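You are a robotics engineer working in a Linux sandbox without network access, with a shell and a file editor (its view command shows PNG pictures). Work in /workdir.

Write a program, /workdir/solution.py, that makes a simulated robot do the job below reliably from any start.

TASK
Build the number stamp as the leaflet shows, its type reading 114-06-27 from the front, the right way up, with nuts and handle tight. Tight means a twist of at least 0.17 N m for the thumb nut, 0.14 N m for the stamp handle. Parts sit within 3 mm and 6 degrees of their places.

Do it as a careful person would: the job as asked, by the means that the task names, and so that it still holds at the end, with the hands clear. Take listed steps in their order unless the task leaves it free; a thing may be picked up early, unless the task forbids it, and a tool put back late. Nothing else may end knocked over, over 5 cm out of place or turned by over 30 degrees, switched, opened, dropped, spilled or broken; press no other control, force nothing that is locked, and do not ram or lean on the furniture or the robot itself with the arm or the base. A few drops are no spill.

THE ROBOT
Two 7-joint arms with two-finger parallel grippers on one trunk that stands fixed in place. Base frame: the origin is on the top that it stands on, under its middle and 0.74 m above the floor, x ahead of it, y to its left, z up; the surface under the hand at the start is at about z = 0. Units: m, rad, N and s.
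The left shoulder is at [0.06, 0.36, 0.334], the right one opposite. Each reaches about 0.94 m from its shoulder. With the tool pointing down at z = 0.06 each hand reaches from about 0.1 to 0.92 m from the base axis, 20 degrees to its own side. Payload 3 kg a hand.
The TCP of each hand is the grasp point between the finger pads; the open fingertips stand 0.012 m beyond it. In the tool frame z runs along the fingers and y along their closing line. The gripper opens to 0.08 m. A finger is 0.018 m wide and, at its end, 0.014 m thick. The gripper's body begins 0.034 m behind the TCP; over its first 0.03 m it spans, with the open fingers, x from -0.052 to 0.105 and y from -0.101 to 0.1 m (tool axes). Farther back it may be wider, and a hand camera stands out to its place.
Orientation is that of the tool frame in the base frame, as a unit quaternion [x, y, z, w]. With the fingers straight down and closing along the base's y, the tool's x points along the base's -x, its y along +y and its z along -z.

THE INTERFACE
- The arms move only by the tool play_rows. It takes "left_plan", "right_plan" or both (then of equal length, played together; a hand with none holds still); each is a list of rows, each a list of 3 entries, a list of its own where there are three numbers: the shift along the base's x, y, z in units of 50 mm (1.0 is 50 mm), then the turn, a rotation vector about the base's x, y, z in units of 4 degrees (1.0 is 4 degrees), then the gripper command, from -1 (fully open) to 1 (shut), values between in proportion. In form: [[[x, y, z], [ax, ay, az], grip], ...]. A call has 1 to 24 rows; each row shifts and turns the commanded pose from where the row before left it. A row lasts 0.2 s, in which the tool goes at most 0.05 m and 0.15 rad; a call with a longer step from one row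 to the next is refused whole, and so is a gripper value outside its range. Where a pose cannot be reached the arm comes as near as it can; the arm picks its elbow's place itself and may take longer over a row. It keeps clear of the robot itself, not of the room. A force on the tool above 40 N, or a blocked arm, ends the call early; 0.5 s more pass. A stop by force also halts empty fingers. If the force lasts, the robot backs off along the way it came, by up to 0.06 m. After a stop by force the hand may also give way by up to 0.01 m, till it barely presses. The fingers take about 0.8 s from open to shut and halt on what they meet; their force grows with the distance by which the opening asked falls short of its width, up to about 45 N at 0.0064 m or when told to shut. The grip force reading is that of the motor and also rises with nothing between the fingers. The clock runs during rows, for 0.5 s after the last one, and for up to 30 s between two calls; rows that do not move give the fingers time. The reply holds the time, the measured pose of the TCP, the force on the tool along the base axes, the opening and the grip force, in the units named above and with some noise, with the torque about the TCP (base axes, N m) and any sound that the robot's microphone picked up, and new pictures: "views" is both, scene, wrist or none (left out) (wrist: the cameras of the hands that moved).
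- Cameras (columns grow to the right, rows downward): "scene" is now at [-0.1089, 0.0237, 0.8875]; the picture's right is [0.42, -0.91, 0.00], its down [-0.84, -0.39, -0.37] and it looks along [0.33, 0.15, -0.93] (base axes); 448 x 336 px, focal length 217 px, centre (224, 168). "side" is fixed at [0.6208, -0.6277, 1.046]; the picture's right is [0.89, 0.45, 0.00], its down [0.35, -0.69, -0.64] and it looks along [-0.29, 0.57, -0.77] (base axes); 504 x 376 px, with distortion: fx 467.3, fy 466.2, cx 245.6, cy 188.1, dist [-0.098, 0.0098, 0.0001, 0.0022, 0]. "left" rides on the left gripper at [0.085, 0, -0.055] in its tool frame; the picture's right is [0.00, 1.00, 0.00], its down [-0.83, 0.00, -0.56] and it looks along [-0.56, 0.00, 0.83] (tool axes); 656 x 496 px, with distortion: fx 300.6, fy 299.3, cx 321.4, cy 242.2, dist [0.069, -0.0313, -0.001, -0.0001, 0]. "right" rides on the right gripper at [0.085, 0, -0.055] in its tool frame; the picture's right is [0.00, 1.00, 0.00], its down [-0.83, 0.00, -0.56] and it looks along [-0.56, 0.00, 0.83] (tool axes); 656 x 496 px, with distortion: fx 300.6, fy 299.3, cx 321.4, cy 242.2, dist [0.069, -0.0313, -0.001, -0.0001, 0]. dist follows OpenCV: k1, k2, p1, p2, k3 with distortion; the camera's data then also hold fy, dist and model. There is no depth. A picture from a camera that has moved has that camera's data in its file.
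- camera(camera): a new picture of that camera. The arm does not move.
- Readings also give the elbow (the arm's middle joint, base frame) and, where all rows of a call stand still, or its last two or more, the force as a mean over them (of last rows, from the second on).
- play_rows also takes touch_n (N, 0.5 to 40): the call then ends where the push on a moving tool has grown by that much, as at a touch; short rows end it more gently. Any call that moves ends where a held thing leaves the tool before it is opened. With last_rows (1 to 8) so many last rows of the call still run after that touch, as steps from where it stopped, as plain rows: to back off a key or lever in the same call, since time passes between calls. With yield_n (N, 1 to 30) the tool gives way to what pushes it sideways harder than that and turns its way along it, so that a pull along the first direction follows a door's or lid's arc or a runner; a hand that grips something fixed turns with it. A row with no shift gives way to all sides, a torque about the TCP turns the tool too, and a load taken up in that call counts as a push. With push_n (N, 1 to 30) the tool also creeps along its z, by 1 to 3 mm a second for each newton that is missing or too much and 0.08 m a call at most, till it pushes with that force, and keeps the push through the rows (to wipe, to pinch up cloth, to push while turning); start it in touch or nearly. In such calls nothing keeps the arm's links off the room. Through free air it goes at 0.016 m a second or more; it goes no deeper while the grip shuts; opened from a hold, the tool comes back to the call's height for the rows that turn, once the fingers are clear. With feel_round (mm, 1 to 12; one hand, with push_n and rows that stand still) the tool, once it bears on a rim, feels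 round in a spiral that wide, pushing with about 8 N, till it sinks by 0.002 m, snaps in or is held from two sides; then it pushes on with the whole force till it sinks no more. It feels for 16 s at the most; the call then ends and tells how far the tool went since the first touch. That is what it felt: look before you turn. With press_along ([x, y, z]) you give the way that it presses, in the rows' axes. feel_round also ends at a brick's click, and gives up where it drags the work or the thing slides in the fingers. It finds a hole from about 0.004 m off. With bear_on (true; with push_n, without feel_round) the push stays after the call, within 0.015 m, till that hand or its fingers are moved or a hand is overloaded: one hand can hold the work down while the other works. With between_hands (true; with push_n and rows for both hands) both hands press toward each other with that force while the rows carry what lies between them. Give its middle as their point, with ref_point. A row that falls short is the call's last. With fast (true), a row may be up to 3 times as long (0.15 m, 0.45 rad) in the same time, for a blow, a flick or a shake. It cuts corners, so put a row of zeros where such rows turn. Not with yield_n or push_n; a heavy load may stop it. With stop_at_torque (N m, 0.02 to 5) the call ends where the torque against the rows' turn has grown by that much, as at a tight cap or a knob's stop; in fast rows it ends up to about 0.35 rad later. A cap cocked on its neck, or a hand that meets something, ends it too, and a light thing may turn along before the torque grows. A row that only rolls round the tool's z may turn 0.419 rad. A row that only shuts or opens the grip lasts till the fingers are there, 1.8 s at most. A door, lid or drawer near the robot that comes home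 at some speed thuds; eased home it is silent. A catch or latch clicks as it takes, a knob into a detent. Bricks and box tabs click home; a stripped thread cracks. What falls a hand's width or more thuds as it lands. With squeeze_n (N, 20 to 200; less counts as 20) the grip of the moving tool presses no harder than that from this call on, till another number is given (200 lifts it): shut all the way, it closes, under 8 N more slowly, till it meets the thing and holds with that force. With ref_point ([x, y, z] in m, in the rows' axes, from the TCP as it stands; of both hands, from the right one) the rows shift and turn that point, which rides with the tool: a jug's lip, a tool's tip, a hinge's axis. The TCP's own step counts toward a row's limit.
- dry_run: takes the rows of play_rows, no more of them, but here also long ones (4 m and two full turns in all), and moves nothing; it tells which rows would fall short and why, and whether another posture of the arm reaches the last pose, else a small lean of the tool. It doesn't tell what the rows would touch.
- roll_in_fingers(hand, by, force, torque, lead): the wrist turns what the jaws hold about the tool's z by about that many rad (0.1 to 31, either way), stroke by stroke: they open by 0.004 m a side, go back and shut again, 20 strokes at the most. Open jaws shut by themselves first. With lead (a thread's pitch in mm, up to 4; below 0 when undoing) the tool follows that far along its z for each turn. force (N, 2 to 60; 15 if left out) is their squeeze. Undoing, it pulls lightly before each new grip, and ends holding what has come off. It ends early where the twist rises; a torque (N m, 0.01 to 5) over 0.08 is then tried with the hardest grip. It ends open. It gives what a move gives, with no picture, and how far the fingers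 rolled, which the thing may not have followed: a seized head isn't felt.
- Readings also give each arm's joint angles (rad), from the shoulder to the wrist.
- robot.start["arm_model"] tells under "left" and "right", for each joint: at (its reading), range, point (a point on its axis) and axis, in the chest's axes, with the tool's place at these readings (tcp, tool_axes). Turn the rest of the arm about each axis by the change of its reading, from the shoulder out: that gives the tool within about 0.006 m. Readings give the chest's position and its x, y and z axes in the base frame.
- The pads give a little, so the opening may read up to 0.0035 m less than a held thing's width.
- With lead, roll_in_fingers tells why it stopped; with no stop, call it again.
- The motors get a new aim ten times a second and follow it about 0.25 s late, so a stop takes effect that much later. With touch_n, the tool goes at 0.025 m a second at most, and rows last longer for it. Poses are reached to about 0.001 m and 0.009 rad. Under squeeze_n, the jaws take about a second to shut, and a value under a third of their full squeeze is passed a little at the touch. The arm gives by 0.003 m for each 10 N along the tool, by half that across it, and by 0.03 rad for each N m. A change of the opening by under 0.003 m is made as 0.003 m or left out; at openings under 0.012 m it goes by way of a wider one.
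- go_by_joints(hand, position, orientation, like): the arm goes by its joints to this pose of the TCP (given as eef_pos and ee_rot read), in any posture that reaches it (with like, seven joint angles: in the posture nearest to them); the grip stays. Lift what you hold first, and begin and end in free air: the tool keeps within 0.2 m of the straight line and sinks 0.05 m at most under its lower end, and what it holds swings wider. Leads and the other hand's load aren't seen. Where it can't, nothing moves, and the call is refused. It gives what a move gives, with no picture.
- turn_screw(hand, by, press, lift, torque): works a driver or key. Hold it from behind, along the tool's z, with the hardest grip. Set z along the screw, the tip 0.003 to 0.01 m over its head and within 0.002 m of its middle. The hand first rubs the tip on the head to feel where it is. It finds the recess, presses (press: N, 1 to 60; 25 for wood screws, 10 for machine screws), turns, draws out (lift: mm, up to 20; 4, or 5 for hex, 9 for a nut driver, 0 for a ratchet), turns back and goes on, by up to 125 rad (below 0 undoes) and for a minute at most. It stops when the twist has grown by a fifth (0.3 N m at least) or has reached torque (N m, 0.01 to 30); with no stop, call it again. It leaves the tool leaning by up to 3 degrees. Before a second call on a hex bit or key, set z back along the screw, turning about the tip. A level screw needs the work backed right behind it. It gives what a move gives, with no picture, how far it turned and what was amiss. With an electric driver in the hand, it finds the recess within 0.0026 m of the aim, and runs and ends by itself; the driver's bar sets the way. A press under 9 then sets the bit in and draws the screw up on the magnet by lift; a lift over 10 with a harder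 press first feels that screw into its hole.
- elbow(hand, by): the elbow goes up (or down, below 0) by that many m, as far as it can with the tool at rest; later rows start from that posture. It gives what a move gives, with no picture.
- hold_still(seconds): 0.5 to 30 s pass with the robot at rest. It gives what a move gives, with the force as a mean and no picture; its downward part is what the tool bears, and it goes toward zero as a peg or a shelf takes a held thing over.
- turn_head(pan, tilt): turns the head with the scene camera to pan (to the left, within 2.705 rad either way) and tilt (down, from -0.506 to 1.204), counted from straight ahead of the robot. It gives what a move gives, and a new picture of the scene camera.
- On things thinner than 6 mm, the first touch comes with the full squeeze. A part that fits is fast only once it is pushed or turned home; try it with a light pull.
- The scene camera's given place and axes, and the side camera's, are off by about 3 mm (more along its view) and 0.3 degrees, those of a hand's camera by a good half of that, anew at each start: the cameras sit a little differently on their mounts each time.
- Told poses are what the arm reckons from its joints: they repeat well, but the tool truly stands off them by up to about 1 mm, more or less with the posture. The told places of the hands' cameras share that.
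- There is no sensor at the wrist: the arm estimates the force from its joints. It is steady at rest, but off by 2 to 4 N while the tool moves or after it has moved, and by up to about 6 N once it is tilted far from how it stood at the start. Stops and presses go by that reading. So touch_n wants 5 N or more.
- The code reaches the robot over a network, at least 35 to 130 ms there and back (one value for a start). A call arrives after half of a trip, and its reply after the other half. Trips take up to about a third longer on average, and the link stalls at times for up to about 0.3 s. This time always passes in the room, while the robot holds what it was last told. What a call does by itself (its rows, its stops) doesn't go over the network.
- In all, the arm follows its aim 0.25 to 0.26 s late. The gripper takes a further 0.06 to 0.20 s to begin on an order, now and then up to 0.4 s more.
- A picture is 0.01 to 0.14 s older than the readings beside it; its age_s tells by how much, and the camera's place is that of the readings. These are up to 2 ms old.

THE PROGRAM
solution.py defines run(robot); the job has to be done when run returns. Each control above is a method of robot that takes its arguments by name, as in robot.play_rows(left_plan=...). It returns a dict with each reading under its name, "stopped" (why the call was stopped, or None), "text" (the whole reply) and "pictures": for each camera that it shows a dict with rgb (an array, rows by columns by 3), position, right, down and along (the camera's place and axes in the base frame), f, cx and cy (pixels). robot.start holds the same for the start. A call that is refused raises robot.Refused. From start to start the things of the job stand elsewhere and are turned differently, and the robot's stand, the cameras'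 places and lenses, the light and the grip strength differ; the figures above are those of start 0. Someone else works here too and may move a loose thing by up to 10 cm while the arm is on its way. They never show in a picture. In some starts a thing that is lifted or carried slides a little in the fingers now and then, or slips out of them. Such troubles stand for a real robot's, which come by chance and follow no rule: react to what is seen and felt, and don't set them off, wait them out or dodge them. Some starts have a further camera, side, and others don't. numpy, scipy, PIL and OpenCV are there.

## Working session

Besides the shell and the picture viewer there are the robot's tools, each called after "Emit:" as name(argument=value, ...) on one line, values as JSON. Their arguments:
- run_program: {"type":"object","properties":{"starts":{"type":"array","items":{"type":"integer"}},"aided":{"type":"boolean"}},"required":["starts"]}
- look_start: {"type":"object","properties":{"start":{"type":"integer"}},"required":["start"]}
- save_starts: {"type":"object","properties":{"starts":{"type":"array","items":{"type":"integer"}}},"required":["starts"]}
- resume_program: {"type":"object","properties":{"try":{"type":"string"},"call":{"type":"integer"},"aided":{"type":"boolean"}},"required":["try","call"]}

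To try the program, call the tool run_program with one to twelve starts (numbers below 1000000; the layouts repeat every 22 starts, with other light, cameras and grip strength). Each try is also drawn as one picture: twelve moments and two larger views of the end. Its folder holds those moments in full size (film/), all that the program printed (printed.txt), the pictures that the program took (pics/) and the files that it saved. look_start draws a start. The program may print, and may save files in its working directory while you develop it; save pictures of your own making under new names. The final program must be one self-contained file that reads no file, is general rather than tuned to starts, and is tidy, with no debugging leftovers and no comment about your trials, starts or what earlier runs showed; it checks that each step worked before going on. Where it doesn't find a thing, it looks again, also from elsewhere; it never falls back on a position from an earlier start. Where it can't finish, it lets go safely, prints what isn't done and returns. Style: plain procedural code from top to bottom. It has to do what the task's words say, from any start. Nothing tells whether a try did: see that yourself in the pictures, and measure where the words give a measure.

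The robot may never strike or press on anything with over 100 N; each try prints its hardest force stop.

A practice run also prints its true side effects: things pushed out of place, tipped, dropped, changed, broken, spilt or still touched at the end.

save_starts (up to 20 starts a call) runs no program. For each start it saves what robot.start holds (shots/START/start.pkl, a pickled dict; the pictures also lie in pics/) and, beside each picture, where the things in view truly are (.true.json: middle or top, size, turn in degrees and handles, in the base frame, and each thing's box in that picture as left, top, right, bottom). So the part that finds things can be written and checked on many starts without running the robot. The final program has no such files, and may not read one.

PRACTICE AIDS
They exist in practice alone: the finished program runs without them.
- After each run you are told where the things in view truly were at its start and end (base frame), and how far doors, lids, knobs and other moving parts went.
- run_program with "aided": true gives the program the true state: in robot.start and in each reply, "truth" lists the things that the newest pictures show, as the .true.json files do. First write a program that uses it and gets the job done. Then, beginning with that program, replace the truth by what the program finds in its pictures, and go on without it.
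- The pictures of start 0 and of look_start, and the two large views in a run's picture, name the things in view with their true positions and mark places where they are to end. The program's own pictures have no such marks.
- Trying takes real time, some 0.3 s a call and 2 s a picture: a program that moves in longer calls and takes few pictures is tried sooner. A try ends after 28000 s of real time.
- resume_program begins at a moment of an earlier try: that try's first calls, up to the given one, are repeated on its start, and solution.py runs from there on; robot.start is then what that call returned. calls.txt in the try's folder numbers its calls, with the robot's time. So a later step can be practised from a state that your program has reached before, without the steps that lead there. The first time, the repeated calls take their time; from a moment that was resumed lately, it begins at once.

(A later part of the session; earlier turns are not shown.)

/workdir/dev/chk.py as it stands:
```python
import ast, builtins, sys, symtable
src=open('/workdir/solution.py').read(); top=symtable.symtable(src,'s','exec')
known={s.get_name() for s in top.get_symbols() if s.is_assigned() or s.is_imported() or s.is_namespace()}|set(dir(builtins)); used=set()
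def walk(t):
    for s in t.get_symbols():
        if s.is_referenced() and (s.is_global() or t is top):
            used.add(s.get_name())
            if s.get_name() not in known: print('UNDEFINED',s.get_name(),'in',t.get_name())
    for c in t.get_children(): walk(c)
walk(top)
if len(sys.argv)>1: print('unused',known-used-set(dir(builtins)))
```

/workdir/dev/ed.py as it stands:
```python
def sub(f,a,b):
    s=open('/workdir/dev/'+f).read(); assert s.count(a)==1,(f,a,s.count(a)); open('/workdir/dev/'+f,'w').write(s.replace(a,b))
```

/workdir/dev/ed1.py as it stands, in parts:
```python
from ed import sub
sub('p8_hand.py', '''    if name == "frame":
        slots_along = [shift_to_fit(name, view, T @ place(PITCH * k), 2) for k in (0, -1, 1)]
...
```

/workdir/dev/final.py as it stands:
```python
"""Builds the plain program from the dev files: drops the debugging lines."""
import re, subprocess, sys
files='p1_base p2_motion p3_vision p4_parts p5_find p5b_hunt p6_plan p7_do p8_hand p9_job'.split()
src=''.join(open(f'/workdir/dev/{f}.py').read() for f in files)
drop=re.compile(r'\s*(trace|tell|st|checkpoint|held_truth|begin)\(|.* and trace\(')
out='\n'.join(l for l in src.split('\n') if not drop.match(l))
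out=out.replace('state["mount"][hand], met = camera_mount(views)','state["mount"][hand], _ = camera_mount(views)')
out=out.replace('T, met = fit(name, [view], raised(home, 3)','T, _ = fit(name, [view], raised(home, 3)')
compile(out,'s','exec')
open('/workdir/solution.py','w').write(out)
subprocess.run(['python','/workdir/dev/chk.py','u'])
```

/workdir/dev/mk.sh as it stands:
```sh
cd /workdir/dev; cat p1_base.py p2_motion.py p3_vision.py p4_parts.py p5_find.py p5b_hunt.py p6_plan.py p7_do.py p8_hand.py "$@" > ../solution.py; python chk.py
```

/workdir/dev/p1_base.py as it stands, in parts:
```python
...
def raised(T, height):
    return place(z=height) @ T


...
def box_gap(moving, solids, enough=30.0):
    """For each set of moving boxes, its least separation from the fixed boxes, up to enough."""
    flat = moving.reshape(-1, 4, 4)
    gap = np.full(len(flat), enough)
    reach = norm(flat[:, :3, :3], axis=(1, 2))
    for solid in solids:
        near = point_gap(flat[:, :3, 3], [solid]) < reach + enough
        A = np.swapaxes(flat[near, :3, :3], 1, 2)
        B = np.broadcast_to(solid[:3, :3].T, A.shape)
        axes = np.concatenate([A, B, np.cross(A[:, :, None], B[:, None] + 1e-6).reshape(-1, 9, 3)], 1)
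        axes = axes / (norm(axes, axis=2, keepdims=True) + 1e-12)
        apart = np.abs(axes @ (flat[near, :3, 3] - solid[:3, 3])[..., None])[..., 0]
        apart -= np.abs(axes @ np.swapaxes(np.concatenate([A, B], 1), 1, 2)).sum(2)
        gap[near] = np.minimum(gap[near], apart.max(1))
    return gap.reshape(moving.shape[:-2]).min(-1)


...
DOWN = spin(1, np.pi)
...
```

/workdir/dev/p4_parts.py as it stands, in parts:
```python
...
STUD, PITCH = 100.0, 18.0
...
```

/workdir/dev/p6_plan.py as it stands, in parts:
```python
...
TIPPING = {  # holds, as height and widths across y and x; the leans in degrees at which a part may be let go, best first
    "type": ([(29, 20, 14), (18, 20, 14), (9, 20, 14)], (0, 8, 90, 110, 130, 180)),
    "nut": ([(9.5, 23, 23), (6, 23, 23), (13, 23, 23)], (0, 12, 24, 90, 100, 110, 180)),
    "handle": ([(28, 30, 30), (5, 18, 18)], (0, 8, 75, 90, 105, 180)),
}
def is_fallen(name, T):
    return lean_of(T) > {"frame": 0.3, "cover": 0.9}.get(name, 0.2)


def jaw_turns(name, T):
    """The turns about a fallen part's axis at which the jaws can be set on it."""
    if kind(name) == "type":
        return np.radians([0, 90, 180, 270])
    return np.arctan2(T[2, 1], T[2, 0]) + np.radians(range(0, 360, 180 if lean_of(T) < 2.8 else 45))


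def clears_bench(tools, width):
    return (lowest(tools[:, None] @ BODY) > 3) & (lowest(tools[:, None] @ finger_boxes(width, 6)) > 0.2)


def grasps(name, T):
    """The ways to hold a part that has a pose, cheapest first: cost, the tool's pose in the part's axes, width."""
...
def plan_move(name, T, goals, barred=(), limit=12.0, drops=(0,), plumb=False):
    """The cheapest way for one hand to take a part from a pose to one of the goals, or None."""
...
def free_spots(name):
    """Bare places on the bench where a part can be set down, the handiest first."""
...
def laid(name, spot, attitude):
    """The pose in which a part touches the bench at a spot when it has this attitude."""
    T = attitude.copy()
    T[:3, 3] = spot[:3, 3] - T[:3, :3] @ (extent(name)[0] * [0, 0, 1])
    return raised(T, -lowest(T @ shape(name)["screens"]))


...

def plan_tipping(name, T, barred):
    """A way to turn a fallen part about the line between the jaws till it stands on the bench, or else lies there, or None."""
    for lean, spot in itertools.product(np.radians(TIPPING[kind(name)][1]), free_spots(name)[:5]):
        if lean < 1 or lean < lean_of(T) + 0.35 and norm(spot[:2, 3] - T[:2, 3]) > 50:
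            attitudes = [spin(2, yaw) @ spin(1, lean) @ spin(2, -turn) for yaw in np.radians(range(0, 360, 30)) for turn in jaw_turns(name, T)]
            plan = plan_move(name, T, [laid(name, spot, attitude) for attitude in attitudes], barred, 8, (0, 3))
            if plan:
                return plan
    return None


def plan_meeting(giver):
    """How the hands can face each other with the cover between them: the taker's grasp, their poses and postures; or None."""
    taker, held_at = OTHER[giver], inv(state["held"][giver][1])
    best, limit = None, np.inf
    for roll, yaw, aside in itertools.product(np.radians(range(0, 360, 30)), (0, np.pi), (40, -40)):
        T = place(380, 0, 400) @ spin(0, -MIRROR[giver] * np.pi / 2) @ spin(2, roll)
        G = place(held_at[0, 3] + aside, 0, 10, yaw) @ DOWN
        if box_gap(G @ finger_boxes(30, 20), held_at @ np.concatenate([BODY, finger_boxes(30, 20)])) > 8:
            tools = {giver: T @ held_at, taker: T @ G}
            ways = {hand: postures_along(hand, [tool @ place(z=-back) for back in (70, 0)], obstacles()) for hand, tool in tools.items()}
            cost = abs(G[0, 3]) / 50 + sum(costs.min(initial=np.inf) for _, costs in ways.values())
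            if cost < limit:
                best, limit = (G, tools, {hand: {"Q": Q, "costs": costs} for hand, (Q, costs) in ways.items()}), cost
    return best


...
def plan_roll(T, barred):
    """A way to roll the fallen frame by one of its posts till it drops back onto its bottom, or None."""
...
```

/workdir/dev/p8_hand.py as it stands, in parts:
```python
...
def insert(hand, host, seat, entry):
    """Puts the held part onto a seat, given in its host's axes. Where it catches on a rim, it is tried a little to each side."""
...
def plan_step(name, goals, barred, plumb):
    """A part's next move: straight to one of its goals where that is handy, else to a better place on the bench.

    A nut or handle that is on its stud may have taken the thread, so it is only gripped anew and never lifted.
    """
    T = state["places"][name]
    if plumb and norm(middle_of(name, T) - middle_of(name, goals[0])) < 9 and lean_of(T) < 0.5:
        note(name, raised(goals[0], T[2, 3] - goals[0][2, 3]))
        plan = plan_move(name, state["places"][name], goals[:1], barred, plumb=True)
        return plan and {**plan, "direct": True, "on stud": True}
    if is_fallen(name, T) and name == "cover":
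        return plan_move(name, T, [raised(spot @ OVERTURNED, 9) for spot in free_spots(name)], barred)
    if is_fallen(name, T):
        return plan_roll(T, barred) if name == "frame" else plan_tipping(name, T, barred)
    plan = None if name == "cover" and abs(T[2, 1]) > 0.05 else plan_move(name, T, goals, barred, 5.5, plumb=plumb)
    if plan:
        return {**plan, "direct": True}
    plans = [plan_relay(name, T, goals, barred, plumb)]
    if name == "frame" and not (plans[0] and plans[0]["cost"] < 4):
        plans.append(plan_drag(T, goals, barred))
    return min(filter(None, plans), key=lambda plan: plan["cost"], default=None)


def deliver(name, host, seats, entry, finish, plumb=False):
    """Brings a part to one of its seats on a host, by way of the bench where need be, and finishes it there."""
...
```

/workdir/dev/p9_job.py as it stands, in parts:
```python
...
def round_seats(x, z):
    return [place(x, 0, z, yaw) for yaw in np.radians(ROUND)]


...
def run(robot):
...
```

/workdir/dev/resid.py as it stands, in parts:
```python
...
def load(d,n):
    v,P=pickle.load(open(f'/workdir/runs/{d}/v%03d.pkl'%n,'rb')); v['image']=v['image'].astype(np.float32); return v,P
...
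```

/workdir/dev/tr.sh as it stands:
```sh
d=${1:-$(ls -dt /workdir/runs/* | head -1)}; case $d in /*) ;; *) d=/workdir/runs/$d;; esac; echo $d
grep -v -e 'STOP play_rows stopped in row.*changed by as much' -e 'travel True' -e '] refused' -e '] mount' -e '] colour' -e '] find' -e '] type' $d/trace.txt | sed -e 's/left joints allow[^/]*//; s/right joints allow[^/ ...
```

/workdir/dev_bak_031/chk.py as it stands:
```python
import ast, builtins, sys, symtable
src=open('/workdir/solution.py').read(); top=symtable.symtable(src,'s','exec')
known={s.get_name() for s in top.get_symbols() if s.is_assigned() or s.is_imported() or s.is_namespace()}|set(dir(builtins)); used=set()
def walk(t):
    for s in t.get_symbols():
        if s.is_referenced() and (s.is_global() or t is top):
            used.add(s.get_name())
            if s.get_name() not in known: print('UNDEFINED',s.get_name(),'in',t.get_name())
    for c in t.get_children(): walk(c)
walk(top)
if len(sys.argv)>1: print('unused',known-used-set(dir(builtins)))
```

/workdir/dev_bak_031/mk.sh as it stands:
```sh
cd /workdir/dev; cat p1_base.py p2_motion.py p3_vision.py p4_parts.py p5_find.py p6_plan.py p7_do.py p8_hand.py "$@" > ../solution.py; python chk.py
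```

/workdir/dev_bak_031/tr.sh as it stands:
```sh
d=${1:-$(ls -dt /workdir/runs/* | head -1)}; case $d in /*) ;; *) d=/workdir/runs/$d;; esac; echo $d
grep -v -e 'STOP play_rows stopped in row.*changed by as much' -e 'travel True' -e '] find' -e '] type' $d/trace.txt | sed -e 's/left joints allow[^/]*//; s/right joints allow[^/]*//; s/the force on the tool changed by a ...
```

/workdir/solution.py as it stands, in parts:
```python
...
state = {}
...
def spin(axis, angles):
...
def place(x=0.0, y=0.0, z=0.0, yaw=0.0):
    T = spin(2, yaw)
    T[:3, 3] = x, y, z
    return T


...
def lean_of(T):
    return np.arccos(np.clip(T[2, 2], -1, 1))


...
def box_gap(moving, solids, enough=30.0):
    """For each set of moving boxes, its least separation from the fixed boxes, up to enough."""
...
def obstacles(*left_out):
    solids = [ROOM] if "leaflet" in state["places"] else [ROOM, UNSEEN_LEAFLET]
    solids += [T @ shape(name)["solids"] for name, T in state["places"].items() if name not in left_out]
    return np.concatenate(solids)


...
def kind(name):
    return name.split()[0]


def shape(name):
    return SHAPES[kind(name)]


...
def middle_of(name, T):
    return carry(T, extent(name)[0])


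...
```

```bash
cd /workdir/dev; mkdir -p bak2; cp p*.py bak2/; python - <<'E'
from ed import sub
s=open('p6_plan.py').read()
a=s.index('def plan_tipping'); b=s.index('def plan_meeting')
new='''def tipped(name, T, spot, lean):
    """The poses with this lean at a spot into which a fallen part can be turned about the line between the jaws."""
    return [laid(name, spot, spin(2, yaw) @ spin(1, lean) @ spin(2, -turn))
            for yaw in np.radians(range(0, 360, 30)) for turn in jaw_turns(name, T)]


def plan_tipping(name, T, barred, spots, limit):
    """A way to stand a fallen part at one of the spots, or else to lay an overturned one on its side; or None."""
    for lean, spot in itertools.product(np.radians(TIPPING[kind(name)][1]), spots):
        if lean < max(1, lean_of(T) - 0.8):
            plan = plan_move(name, T, tipped(name, T, spot, lean), barred, limit, (0, 3))
            if plan:
                return plan
    return None


def plan_righting(name, T, barred):
    """A way to tip a fallen part up, or else to move it to a place and heading from which it can be; or None."""
    spots = free_spots(name)[:5]
    plan = plan_tipping(name, T, barred, spots, 8)
    if plan:
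        return plan
    for limit, lean, spot in itertools.product((3.5, 8), np.radians(TIPPING[kind(name)][1]), spots):
        goals = tipped(name, T, spot, lean) if max(1, lean_of(T) - 0.8) <= lean < lean_of(T) + 0.35 else []
        while plan := goals and plan_move(name, T, goals, barred, 8, (0, 3)):
            if plan_tipping(name, plan["goal"], barred, [spot], limit):
                return plan
            goals = [P for P in goals if norm(P[:3, 2] - plan["goal"][:3, 2]) > 0.1]
    return None


'''
open('p6_plan.py','w').write(s[:a]+new+s[b:])
sub('p8_hand.py','plan_tipping(name, T, barred)','plan_righting(name, T, barred)')
E
python final.py; cp ../solution.py /tmp/newsol.py; cp solution_clean_v1.py /tmp/oldsol.py; cp solution_clean_v1.py ../solution.py
cat > t82.py <<'E'
import sys,pickle,time,glob,importlib
sys.path.insert(0,'/tmp')
import numpy as np
S=importlib.import_module(sys.argv[1]); globals().update(vars(S))
right=S.plan_righting if hasattr(S,'plan_righting') else S.plan_tipping
dirs=sorted(glob.glob('/workdir/runs/052_start*'))
REST={'nut':90,'type':90,'handle':75}
for case in range(int(sys.argv[2]),int(sys.argv[3])):
    rng=np.random.default_rng(case); d=dirs[case%len(dirs)]; name=['nut 1','type 20','handle'][case//len(dirs)%3]
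    state.clear(); state.update(pickle.load(open(d+('/state_frame.pkl' if 'type' in name else '/state_cover.pkl'),'rb')))
    state['places'].pop(name,None)
    while True:
        lean=np.radians(180 if rng.uniform()<0.25 and name!='type 20' else REST[kind(name)])
        T=laid(name,place(rng.uniform(200,450),rng.uniform(-350,350)),spin(2,rng.uniform(0,6.28))@spin(1,lean)@spin(2,rng.integers(4)*np.pi/2))
        if box_gap(T@shape(name)['solids'],obstacles(name))>18: break
    t=time.process_time(); log=[]
    for step in range(6):
        state['places'][name]=T
        p=right(name,T,[])
        if not p: log.append('NONE'); break
        g=p['goal']; l=np.degrees(lean_of(g)); log.append(f"{l:.0f}/{p['cost']:.1f}")
        if l<40: break
        m=middle_of(name,g); head=np.arctan2(g[1,2],g[0,2]); turn=np.arctan2(g[2,1],-g[2,0]) if l<170 else 0
        T=laid(name,place(*m[:2]+rng.normal(0,2,2)),spin(2,head+rng.normal(0,0.08))@spin(1,np.radians(180 if l>170 else REST[kind(name)]))@spin(2,turn))
    else: log.append('LOOP')
    print(case,d[-3:],name,round(np.degrees(lean)),' '.join(log),f'{time.process_time()-t:.0f}s',flush=True)
E
(OMP_NUM_THREADS=1 python t82.py oldsol 0 36 > /tmp/old.txt 2>&1 &) ; OMP_NUM_THREADS=1 timeout 570 python t82.py newsol 0 36 > /tmp/new.txt 2>&1; paste -d'|' /tmp/old.txt <(cut -d' ' -f5- /tmp/new.txt)
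```

```text
unused {'run', '_'}
0 151 nut 1 90 12/2.7 5s|90 12/2.7 5s
1 153 nut 1 90 12/3.0 4s|90 12/3.0 4s
2 154 nut 1 90 12/3.8 3s|90 12/3.8 3s
3 155 nut 1 90 12/2.8 2s|90 12/2.8 2s
4 156 nut 1 90 12/3.3 9s|90 12/3.3 9s
5 157 nut 1 90 90/1.1 24/3.4 25s|90 90/2.0 12/3.1 292s
6 158 nut 1 90 90/0.9 90/0.8 24/3.1 33s|90 90/0.8 12/3.6 42s
7 159 nut 1 90 12/2.0 1s|90 12/2.0 1s
8 160 nut 1 90 24/1.8 3s|90 24/1.8 3s
9 161 nut 1 90 12/2.2 2s|90 12/2.2 2s
10 162 nut 1 90 12/3.5 6s|90 12/3.5 6s
11 163 nut 1 180 100/2.5 90/0.7 12/2.5 25s|180 100/2.5 90/0.7 12/2.2 26s
12 151 type 20 90 8/2.4 4s|90 8/2.4 4s
13 153 type 20 90 90/1.5 0/4.0 4s|90 90/2.0 8/2.4 153s
14 154 type 20 90 0/3.9 1s|90 0/3.9 1s
15 155 type 20 90 90/1.8 0/3.6 3s|90 90/1.8 0/3.6 3s
16 156 type 20 90 8/2.8 4s|90 8/2.8 4s
17 157 type 20 90 90/1.5 90/1.3 90/1.3 90/1.3 90/1.3 90/1.4 LOOP 11s|
18 158 type 20 90 8/2.8 6s|
19 159 type 20 90 90/2.2 0/3.8 5s|
20 160 type 20 90 0/5.6 1s|
21 161 type 20 90 0/2.5 3s|
22 162 type 20 90 90/1.1 90/1.1 8/4.2 15s|
23 163 type 20 90 0/3.0 1s|
24 151 handle 75 90/2.7 0/0.9 53s|
25 153 handle 180 90/1.7 75/0.6 8/1.9 59s|
26 154 handle 75 0/4.6 2s|
27 155 handle 75 0/1.4 2s|
28 156 handle 75 0/1.8 14s|
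29 157 handle 180 90/4.4 75/1.1 8/3.3 50s|
30 158 handle 180 90/2.6 90/2.7 0/1.3 80s|
31 159 handle 75 0/2.8 31s|
32 160 handle 75 75/2.1 0/1.1 30s|
33 161 handle 75 0/1.6 3s|
34 162 handle 75 75/0.7 8/1.6 38s|
35 163 handle 75 0/1.4 6s|
```

```bash
cd /workdir/dev; cat mk.sh; cat x15.py | head -30
```

```text
cd /workdir/dev; cat p1_base.py p2_motion.py p3_vision.py p4_parts.py p5_find.py p5b_hunt.py p6_plan.py p7_do.py p8_hand.py "$@" > ../solution.py; python chk.py

_run_down = run_down
def run_down(name, plan, home, turned, angle):
    tight, turned = _run_down(name, plan, home, turned, angle)
    v = state["robot"].camera(camera=plan["hand"]); ts = v.get("truth") or []
    trace('truth', name, turned, tight, [(t['name'][-6:], np.round(np.array(t['centre']) * 1000, 1).tolist(), t['yaw'], t['tilt']) for t in ts if 'frame' in t['name'] or kind(name) in t['name']])
    state['tries'] = state.get('tries', 0) + (name == 'handle')
    return tight and (name != 'handle' or state['tries'] > 4), turned

def build():
    clear_the_way(); survey()
    deliver("frame", "jig", [IN_JIG], 7, leave)
    deliver("cover", "frame", [place(z=34), place(z=34, yaw=np.pi)], 13, leave)
    for name, x in (("nut 1", -STUD), ("nut 2", STUD)):
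        deliver(name, "frame", round_seats(x, 45), 3, screw_home, plumb=True)
    return "practice %s" % deliver("handle", "frame", round_seats(0, 47.5), 3, screw_home, plumb=True)
```

```bash
cd /workdir/dev; python - <<'E'
s=open('p6_plan.py').read()
a=s.index('def plan_tipping'); b=s.index('def plan_meeting')
new='''def plan_tipping(name, T, barred, spots):
    """A way to stand a fallen part at one of the spots, or else to lay an overturned one on its side; or None."""
    for lean, spot in itertools.product(np.radians(TIPPING[kind(name)][1]), spots):
        if lean < max(1, lean_of(T) - 0.8):
            plan = plan_move(name, T, tipped(name, T, spot, lean), barred, 8, (0, 3))
            if plan:
                return plan
    return None


def plan_turning(name, T, barred, spots):
    """A way to lay a fallen part at one of the spots, at the heading from which it is best tipped up; or None."""
    for lean, spot in itertools.product(np.radians(TIPPING[kind(name)][1]), spots):
        goals, ways = tipped(name, T, spot, lean) if max(1, lean_of(T) - 0.8) <= lean < lean_of(T) + 0.35 else [], []
        while plan := goals and plan_move(name, T, goals, barred, 8, (0, 3)):
            onward = plan_tipping(name, plan["goal"], barred, [spot])
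            if onward:
                ways.append((plan["cost"] + 2 * onward["cost"], plan))
            goals = [P for P in goals if norm(P[:3, 2] - plan["goal"][:3, 2]) > 0.1]
        if ways:
            return min(ways, key=lambda way: way[0])[1]
    return None


'''
open('p6_plan.py','w').write(s[:a]+new+s[b:])
from ed import sub
sub('p8_hand.py','''    if is_fallen(name, T):
        return plan_roll(T, barred) if name == "frame" else plan_righting(name, T, barred)
''','''    if is_fallen(name, T) and name == "frame":
        return plan_roll(T, barred)
    if is_fallen(name, T):
        spots = free_spots(name)[:5]
        return plan_tipping(name, T, barred, spots) or plan_turning(name, T, barred, spots)
''')
sub('t82.py',"right=S.plan_righting if hasattr(S,'plan_righting') else S.plan_tipping","right=(lambda n,T,b: S.plan_tipping(n,T,b,free_spots(n)[:5]) or S.plan_turning(n,T,b,free_spots(n)[:5])) if hasattr(S,'plan_turning') else S.plan_tipping")
E
grep -n -A9 "^def plan_step" p8_hand.py | head -3; python final.py; cp ../solution.py /tmp/newsol.py; cp solution_clean_v1.py ../solution.py
(OMP_NUM_THREADS=1 python t82.py newsol 24 36 > /tmp/new2.txt 2>&1 &) ; OMP_NUM_THREADS=1 timeout 570 python t82.py newsol 0 24 > /tmp/new.txt 2>&1; sleep 100; paste -d'|' /tmp/old.txt <(cat /tmp/new.txt /tmp/new2.txt | cut -d' ' -f5- ) | grep -E "(75|90|100|105)/"
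```

```text
294:def plan_step(name, goals, barred, plumb):
295-    """A part's next move: straight to one of its goals where that is handy, else to a better place on the bench.
296-
unused {'run', '_'}
Still running in the background as job /tmp/bash_jobs.1000/80e3926d8d03 (pid 19943).
```

```bash
cat /tmp/bash_jobs.1000/80e3926d8d03/stdout | tail -n +5; wc -l /tmp/new.txt /tmp/new2.txt; pgrep -fa t82
```

```text
5 157 nut 1 90 90/1.1 24/3.4 25s|90 90/2.0 12/3.1 372s
6 158 nut 1 90 90/0.9 90/0.8 24/3.1 33s|90 90/0.8 12/3.6 107s
11 163 nut 1 180 100/2.5 90/0.7 12/2.5 25s|90/2.7 0/0.9 146s
12 151 type 20 90 8/2.4 4s|90/1.7 75/0.6 0/3.4 258s
13 153 type 20 90 90/1.5 0/4.0 4s|0/4.6 2s
15 155 type 20 90 90/1.8 0/3.6 3s|0/1.8 14s
17 157 type 20 90 90/1.5 90/1.3 90/1.3 90/1.3 90/1.3 90/1.4 LOOP 11s|
19 159 type 20 90 90/2.2 0/3.8 5s|
22 162 type 20 90 90/1.1 90/1.1 8/4.2 15s|
24 151 handle 75 90/2.7 0/0.9 53s|
25 153 handle 180 90/1.7 75/0.6 8/1.9 59s|
29 157 handle 180 90/4.4 75/1.1 8/3.3 50s|
30 158 handle 180 90/2.6 90/2.7 0/1.3 80s|
32 160 handle 75 75/2.1 0/1.1 30s|
34 162 handle 75 75/0.7 8/1.6 38s|
 11 /tmp/new.txt
  6 /tmp/new2.txt
 17 total
```

```bash
pkill -f t82.py; cd /workdir/dev; cat > t83.py <<'E'
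import sys,pickle,time,cProfile,pstats
sys.path.insert(0,'/tmp')
import numpy as np
from newsol import *
np.set_printoptions(precision=2,suppress=True,linewidth=200)
state.update(pickle.load(open('/workdir/runs/052_start157/state_cover.pkl','rb')))
for name,rest in (('nut 1',90),('type 20',90),('handle',75)):
    state['places'].pop(name,None)
    spots=free_spots(name)[:5]
    T=laid(name,spots[0],spin(1,np.radians(rest)))
    gs=grasps(name,T); print(name,len(gs),[s[:2,3] for s in spots])
    for lean in TIPPING[kind(name)][1]:
        if lean<50:
            goals=np.array(tipped(name,T,spots[0],np.radians(lean)))
            ok=[(c,G,w) for c,G,w in gs if (clears_bench(raised(goals@G,3),w)&(np.abs((goals@G)[:,2,1])<0.05)&((goals@G)[:,2,2]<0)).any()]
            tl=[round(np.degrees(lean_of(T@G@DOWN))) for c,G,w in ok]
            print('  lean',lean,len(ok),'take tilts',min(tl),max(tl),'first',[(round(c,2),t,w) for (c,G,w),t in zip(ok[:6],tl)])
name='nut 1'; spots=free_spots(name)[:5]
T=laid(name,spots[0],spin(1,np.pi/2))
cProfile.run('print(bool(plan_tipping(name,T,[],spots[:1])))','/tmp/prof')
pstats.Stats('/tmp/prof').sort_stats('cumtime').print_stats(9)
E
OMP_NUM_THREADS=1 python t83.py | grep -v "^$" | cut -c1-230
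```

```text
nut 1 780 [array([360.,   0.]), array([380.,  80.]), array([ 360., -120.]), array([ 400., -180.]), array([400., 160.])]Traceback (most recent call last):
  File "/workdir/dev/t83.py", line 17, in <module>
    print('  lean',lean,len(ok),'take tilts',min(tl),max(tl),'first',[(round(c,2),t,w) for (c,G,w),t in zip(ok[:6],tl)])
                                             ~~~^^^^
ValueError: min() iterable argument is empty
```

```bash
cd /workdir/dev; sed -i "s/min(tl),max(tl)/min(tl,default=0),max(tl,default=0)/" t83.py; OMP_NUM_THREADS=1 python t83.py | grep -v "^$" | cut -c1-230
```

```text
nut 1 780 [array([360.,   0.]), array([380.,  80.]), array([ 360., -120.]), array([ 400., -180.]), array([400., 160.])]
  lean 0 0 take tilts 0 0 first []
  lean 12 18 take tilts 22 50 first [(np.float64(1.13), 26, 23), (np.float64(1.43), 26, 23), (np.float64(1.43), 26, 23), (np.float64(1.46), 30, 23), (np.float64(1.46), 30, 23), (np.float64(1.46), 30, 23)]
  lean 24 67 take tilts 10 50 first [(np.float64(0.72), 14, 23), (np.float64(1.02), 14, 23), (np.float64(1.02), 14, 23), (np.float64(1.06), 18, 23), (np.float64(1.06), 18, 23), (np.float64(1.06), 18, 23)]
type 20 336 [array([360.,   0.]), array([360.,  80.]), array([ 380., -140.]), array([400., 160.]), array([340., -80.])]
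  lean 0 1 take tilts 26 26 first [(np.float64(1.73), 26, 20)]
  lean 8 6 take tilts 14 26 first [(np.float64(1.36), 18, 20), (np.float64(1.62), 14, 20), (np.float64(1.66), 18, 20), (np.float64(1.69), 22, 20), (np.float64(1.73), 26, 20), (np.float64(1.73), 26, 20)]
handle 375 [array([360.,   0.]), array([360.,  80.]), array([ 360., -140.]), array([ 400., -200.]), array([400., 160.])]
  lean 0 56 take tilts 11 51 first [(np.float64(0.13), 15, 30), (np.float64(0.17), 19, 30), (np.float64(0.2), 23, 30), (np.float64(0.24), 27, 30), (np.float64(0.38), 43, 30), (np.float64(0.4), 11, 30)]
  lean 8 87 take tilts 3 51 first [(np.float64(0.03), 3, 30), (np.float64(0.06), 7, 30), (np.float64(0.1), 11, 30), (np.float64(0.13), 15, 30), (np.float64(0.17), 19, 30), (np.float64(0.2), 23, 30)]
False
Sun Jan  3 03:49:03 2027    /tmp/prof
         6080046 function calls in 4.581 seconds
   Ordered by: cumulative time
   List reduced from 104 to 9 due to restriction <9>
   ncalls  tottime  percall  cumtime  percall filename:lineno(function)
        1    0.000    0.000    4.581    4.581 {built-in method builtins.exec}
        1    0.000    0.000    4.581    4.581 <string>:1(<module>)
        1    0.000    0.000    4.581    4.581 /tmp/newsol.py:1322(plan_tipping)
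        3    0.046    0.015    4.575    1.525 /tmp/newsol.py:1259(plan_move)
      170    0.027    0.000    4.141    0.024 /tmp/newsol.py:1224(access)
     1020    0.829    0.001    3.866    0.004 /tmp/newsol.py:94(box_gap)
    46240    0.412    0.000    0.932    0.000 /tmp/newsol.py:84(point_gap)
```

```bash
cd /workdir/dev; python - <<'E'
from ed import sub
sub('p1_base.py','''< reach + enough
''','''< reach + enough
        if not near.any():
            continue
''')
sub('t82.py','for case in range(int(sys.argv[2]),int(sys.argv[3])):','for case in map(int,sys.argv[2:]):')
E
python final.py; cp ../solution.py /tmp/newsol.py; cp solution_clean_v1.py ../solution.py
export OMP_NUM_THREADS=1; python t82.py newsol 17 13 15 19 22 6 11 5 > /tmp/new.txt 2>&1 & python t82.py newsol 24 25 29 30 32 34 > /tmp/new2.txt 2>&1; wait; cat /tmp/new.txt /tmp/new2.txt
```

```text
unused {'_', 'run'}
Still running in the background as job /tmp/bash_jobs.1000/42fcf0e02003 (pid 20033).
```

```bash
cat /tmp/new.txt /tmp/new2.txt; cd /workdir; sed -n '496,512p' runs/055_start177/calls.txt; grep -n "def inspect" -A16 dev/p7_do.py | grep -n trace; grep -n "trace" dev/p7_do.py | cut -c1-200
```

```text
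17 157 type 20 90 90/1.8 0/2.8 16s
13 153 type 20 90 90/1.5 0/4.0 48s
15 155 type 20 90 90/1.9 0/2.3 29s
19 159 type 20 90 90/2.1 8/2.8 28s
22 162 type 20 90 90/1.1 8/2.9 27s
6 158 nut 1 90 90/0.8 12/3.6 60s
11 163 nut 1 180 100/2.5 90/0.8 12/2.2 63s
5 157 nut 1 90 90/2.0 12/3.1 200s
24 151 handle 75 90/2.7 0/0.9 80s
25 153 handle 180 90/1.7 75/0.6 0/3.4 151s
29 157 handle 180 90/4.4 75/2.7 0/2.0 251s
30 158 handle 180 90/2.6 90/2.8 0/1.3 113s
32 160 handle 75 75/2.2 0/0.9 81s
34 162 handle 75 75/1.5 0/1.2 70s
496 664.4 s play_rows
497 665.7 s play_rows
498 667.1 s play_rows
499 669.0 s go_by_joints
500 670.4 s play_rows
501 670.4 s camera
502 673.4 s go_by_joints
503 673.5 s camera
504 675.2 s go_by_joints
505 677.8 s go_by_joints
506 677.8 s camera
507 684.1 s go_by_joints
508 687.0 s go_by_joints
509 687.0 s camera
510 690.1 s go_by_joints
511 690.1 s camera
512 692.5 s go_by_joints
12:127-    trace("inspect", name, [v["n"] for v in views], score, float(met), middle_of(name, T), np.degrees(lean_of(T)), misses, "TRUE", true_near(name, T))
32:    trace("mount", hand, state["mount"][hand][:3, 3], met)
83:            trace("type", k, sign, round(match, 2))
127:    trace("inspect", name, [v["n"] for v in views], score, float(met), middle_of(name, T), np.degrees(lean_of(T)), misses, "TRUE", true_near(name, T))
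144:        trace("hunt", name, stage, [v["n"] for v in views], [(round(score, 2), middle_of(name, T).round()) for score, T in found])
```

```bash
cd /workdir/dev; grep -n -A8 "^def run" p9_job.py; cat > x16.py <<'E'

def build():
    old = pickle.load(open('/workdir/runs/052_start155/state_cover.pkl', 'rb'))
    state.update({k: old[k] for k in ('places', 'signs', 'built', 'taken', 'bench')})
    del state['places']['nut 1']
    state['missing']['nut 1'] = place(400, -140); state['taken'].add('nut 1')
    state['parked'] = {'left': True, 'right': False}
    for name, x in (("nut 1", -STUD), ("nut 2", STUD)):
        if not deliver(name, "frame", round_seats(x, 45), 3, screw_home, plumb=True):
            return name
    if not deliver("handle", "frame", round_seats(0, 47.5), 3, screw_home, plumb=True):
        return "handle"
E
sh mk.sh p9_job.py dbg.py x16.py
```

```text
40:def run_down(name, plan, home, turned, angle):
41-    """Turns a part on till the jaws have gone an angle in all. Gives whether the wrist feels it tight, and how far they went.
42-
43-    Jaws that slip on the round handle would tip the stamp, unless they close across the frame and their strokes are short.
44-    """
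45-    hand = plan["hand"]
46-    for count in range(60):
47-        short = name == "handle" and (turned > FREE_RUN or "on stud" in plan)
48-        set_jaws(hand, plan["width"] + 8)
--
142:def run(robot):
143-    state.update(robot=robot, reading=robot.start, places={}, missing={}, misses=[], held={}, signs={}, built={},
144-                 taken=set(), calibrated=set(), grip=dict.fromkeys(OTHER, -1.0), parked=dict.fromkeys(OTHER),
145-                 mount=dict.fromkeys(OTHER, np.eye(4)))
146-    begin(robot)
147-    try:
148-        undone = build()
149-    except robot.Refused as why:
150-        undone = f"the stamp is unfinished, as the robot refused a move: {why}"
```

Emit:
resume_program(try="055_start177", call=499, aided=true)

```text
start 177: the program ran to its end; ended at 4406 s after 3336 calls; force stops 3, the hardest at 52 N; side effects: none; picture: runs/056_start177/film.png
truly, at the start (base frame, m): stamp frame middle [0.099, -0.117, 0.023], turned -94.0 degrees; number type middle [0.259, 0.531, 0.023], turned -57.0 degrees; number type middle [0.331, 0.523, 0.023], turned -57.0 degrees; number type middle [0.262, 0.423, 0.023], turned -57.0 degrees; dash type middle [0.28, 0.6, 0.023], turned -57.0 degrees; number type middle [0.187, 0.539, 0.023], turned -57.0 degrees; number type middle [0.309, 0.454, 0.023], turned -57.0 degrees; dash type middle [0.237, 0.462, 0.023], turned -57.0 degrees; number type middle [0.306, 0.562, 0.023], turned -57.0 degrees; number type middle [0.233, 0.569, 0.023], turned -57.0 degrees; stamp cover middle [0.272, 0.03, 0.008], turned 26.0 degrees; thumb nut middle [0.366, 0.006, 0.008], turned -91.0 degrees; thumb nut middle [0.427, -0.099, 0.008], turned -114.0 degrees; stamp handle middle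 [0.26, -0.213, 0.018], turned -8.0 degrees; stamp leaflet middle [0.512, 0.151, 0.133], turned -92.0 degrees; spare type middle [0.356, 0.485, 0.023], turned -57.0 degrees
truly, at the end (base frame, m): stamp frame middle [0.237, 0.2, 0.04], turned -90.0 degrees; number type middle [0.245, 0.272, 0.033], turned -90.0 degrees; number type middle [0.245, 0.254, 0.033], turned -90.0 degrees; number type middle [0.245, 0.237, 0.033], turned -90.0 degrees; dash type middle [0.245, 0.164, 0.033], turned -90.0 degrees; number type middle [0.245, 0.201, 0.033], turned -90.0 degrees; number type middle [0.297, 0.283, 0.007], turned -82.0 degrees; dash type middle [0.407, -0.184, 0.01], turned 93.0 degrees; number type middle [0.247, 0.126, 0.039], turned 6.0 degrees; number type middle [0.328, 0.129, 0.007], turned -26.0 degrees; stamp cover middle [0.33, 0.249, 0.058], turned 149.0 degrees; thumb nut middle [0.244, 0.1, 0.064], turned 95.0 degrees; thumb nut middle [0.245, 0.3, 0.064], turned -101.0 degrees; stamp handle middle [0.414, 0.128, 0.013], turned -20.0 degrees
Not done: handle.
```

```bash
cd /workdir; sh dev/tr.sh 056_start177 > /tmp/tr.txt; wc -l /tmp/tr.txt; grep -E "=====|STOP|screwed|LOST|RESULT|\] no |HELD" /tmp/tr.txt | sed -e 's/(the readings.*//; s/; the commanded.*//; s/\[[-0-9. ]\{40,\}\]//' | cut -c1-150 | head -90
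```

```text
403 /tmp/tr.txt
[99 839] ===== nut 1 None relay 90->12 right 3.22  39 39 [88.07 217.24 10.66]
[117 868] HELD 40 nut 1 true-believed [2.1 0.1 -1.5] true in tool [-2.4 0.1 6.5] tilt 13 believed 12.6 met 0.47
[138 908] ===== nut 1 None direct right 3.64  39 39 [397.57 -139.69 0.]
[532 1151] STOP roll_in_fingers the twist at the wrist rose to the torque asked for
[535 1165] screwed nut 1 True 0.43 0.9 True
[535 1165] ===== nut 2 None direct right 0.34  39 39 [365.77 5.09 0.]
[643 1306] STOP roll_in_fingers the twist at the wrist rose to the torque asked for
[646 1320] screwed nut 2 True 0.99 0.87 True
[646 1320] ===== handle None direct right 2.52  46 46 [260.92 -213.3 0.]
[681 1364] screwed handle False 2.3 0.35 False
[705 1422] ===== handle None relay 78->75 right 3.19  46 46 [72.84 156.81 8.65]
[724 1477] HELD 76 handle true-believed [1.9 0.3 -0.7] true in tool [-9.1 0.2 -1.4] tilt 74 believed 74.9 met 0.69
[746 1516] ===== handle None relay 76->0 right 0.88  46 46 [400.16 -124.54 8.18]
[761 1536] HELD 87 handle true-believed [1.5 -0.3 -1.5] true in tool [-7. 0.6 3.1] tilt 1 believed 0.3 met 0.36
[781 1573] ===== handle None direct right 0.51  46 46 [398.43 -141.36 0.]
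[790 1586] ===== handle None direct right 0.5  46 46 [398.32 -141.47 0.]
[894 1698] screwed handle False 4.81 0.32 False
[1143 1917] screwed handle False 6.44 0.46 True
[1455 2177] screwed handle False 8.64 0.36 False
[1858 2510] screwed handle False 2.96 0.33 False
[1898 2577] ===== handle None relay 19->0 right 0.73  46 46 [235.02 203.74 50.49]
[1913 2599] HELD 123 handle true-believed [3.2 -0.9 -1.] true in tool [-0.2 0. 8.7] tilt 18 believed 0.2 met 0.48
[1933 2636] ===== handle None direct right 0.56  46 46 [391.94 -145.46 0.]
[1966 2673] screwed handle False 1.76 0.46 True
[1990 2722] ===== handle None relay 76->75 left 5.85  34 34 [171.54 220.77 8.06]
[2010 2780] HELD 147 handle true-believed [1.1 0.4 -0.1] true in tool [-12.1 0.1 6.] tilt 74 believed 75.1 met 0.77
[2035 2825] ===== handle None relay 74->0 right 0.86  46 46 [400.4 -120.55 7.91]
[2071 2884] ===== handle None direct right 0.6  46 46 [400.05 -140.25 0.]
[2081 2900] ===== handle None direct right 0.52  46 46 [400.06 -140.24 0.]
[2096 2920] HELD 171 handle true-believed [0.4 0.1 -0.6] true in tool [0.2 -0.6 10.4] tilt 5 believed 5.1 met 0.55
[2098 2922] HELD 172 handle true-believed [-0.1 -0.3 0.3] true in tool [-0.3 -1.1 11.3] tilt 5 believed 5.3 met 0.81
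[2103 2928] ===== handle None direct right 0.64  46 46 [399.82 -139.68 0.]
[2118 2946] HELD 176 handle true-believed [0.9 -0.6 -0.3] true in tool [0.9 -1.3 10.9] tilt 6 believed 5.9 met 0.5
[2122 2957] HELD 177 handle true-believed [0.9 -0.2 0.1] true in tool [0.9 -0.9 11.2] tilt 5 believed 5.5 met 0.69
[2127 2965] ===== handle None direct right 0.63  46 46 [400.01 -139.19 0.]
[2232 3090] screwed handle False 7.77 0.44 False
[2600 3397] screwed handle False -3.18 0.51 True
[2646 3454] screwed handle False 6.02 0.49 True
[2944 3705] screwed handle False 3.55 0.28 False
[2985 3774] ===== handle None relay 34->0 right 0.71  46 46 [229.02 208.74 53.8]
[3001 3799] HELD 204 handle true-believed [7.5 0.4 -1.6] true in tool [3.6 0.3 8.] tilt 34 believed 0.2 met 0.3
[3024 3838] ===== handle None relay 77->0 right 1.1  46 46 [387.77 -132.94 8.05]
[3039 3859] HELD 215 handle true-believed [5.4 1.1 -2.8] true in tool [-3.3 0.1 4.2] tilt 0 believed 0.4 met 0.54
[3062 3898] ===== handle None direct right 1.0  46 46 [401.06 -139.06 0.]
[3093 3937] screwed handle False -0.32 0.46 False
[3110 3969] STOP play_rows stopped in row 2 (left hand): the arm was blocked (arm near the robot's body)
[3111 3970] STOP go_by_joints stopped (left hand): the arm was blocked (arm near the robot's body)
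[3151 4036] ===== handle None relay 101->75 right 1.73  46 46 [400.03 188.46 19.72]
[3161 4077] STOP play_rows stopped in row 2 (right hand): the force on the tool passed its limit at 40 N 
[3162 4079] ===== handle None relay 101->75 right 1.43  46 46 [400.11 188.76 19.72]
[3307 4399] RESULT handle
```

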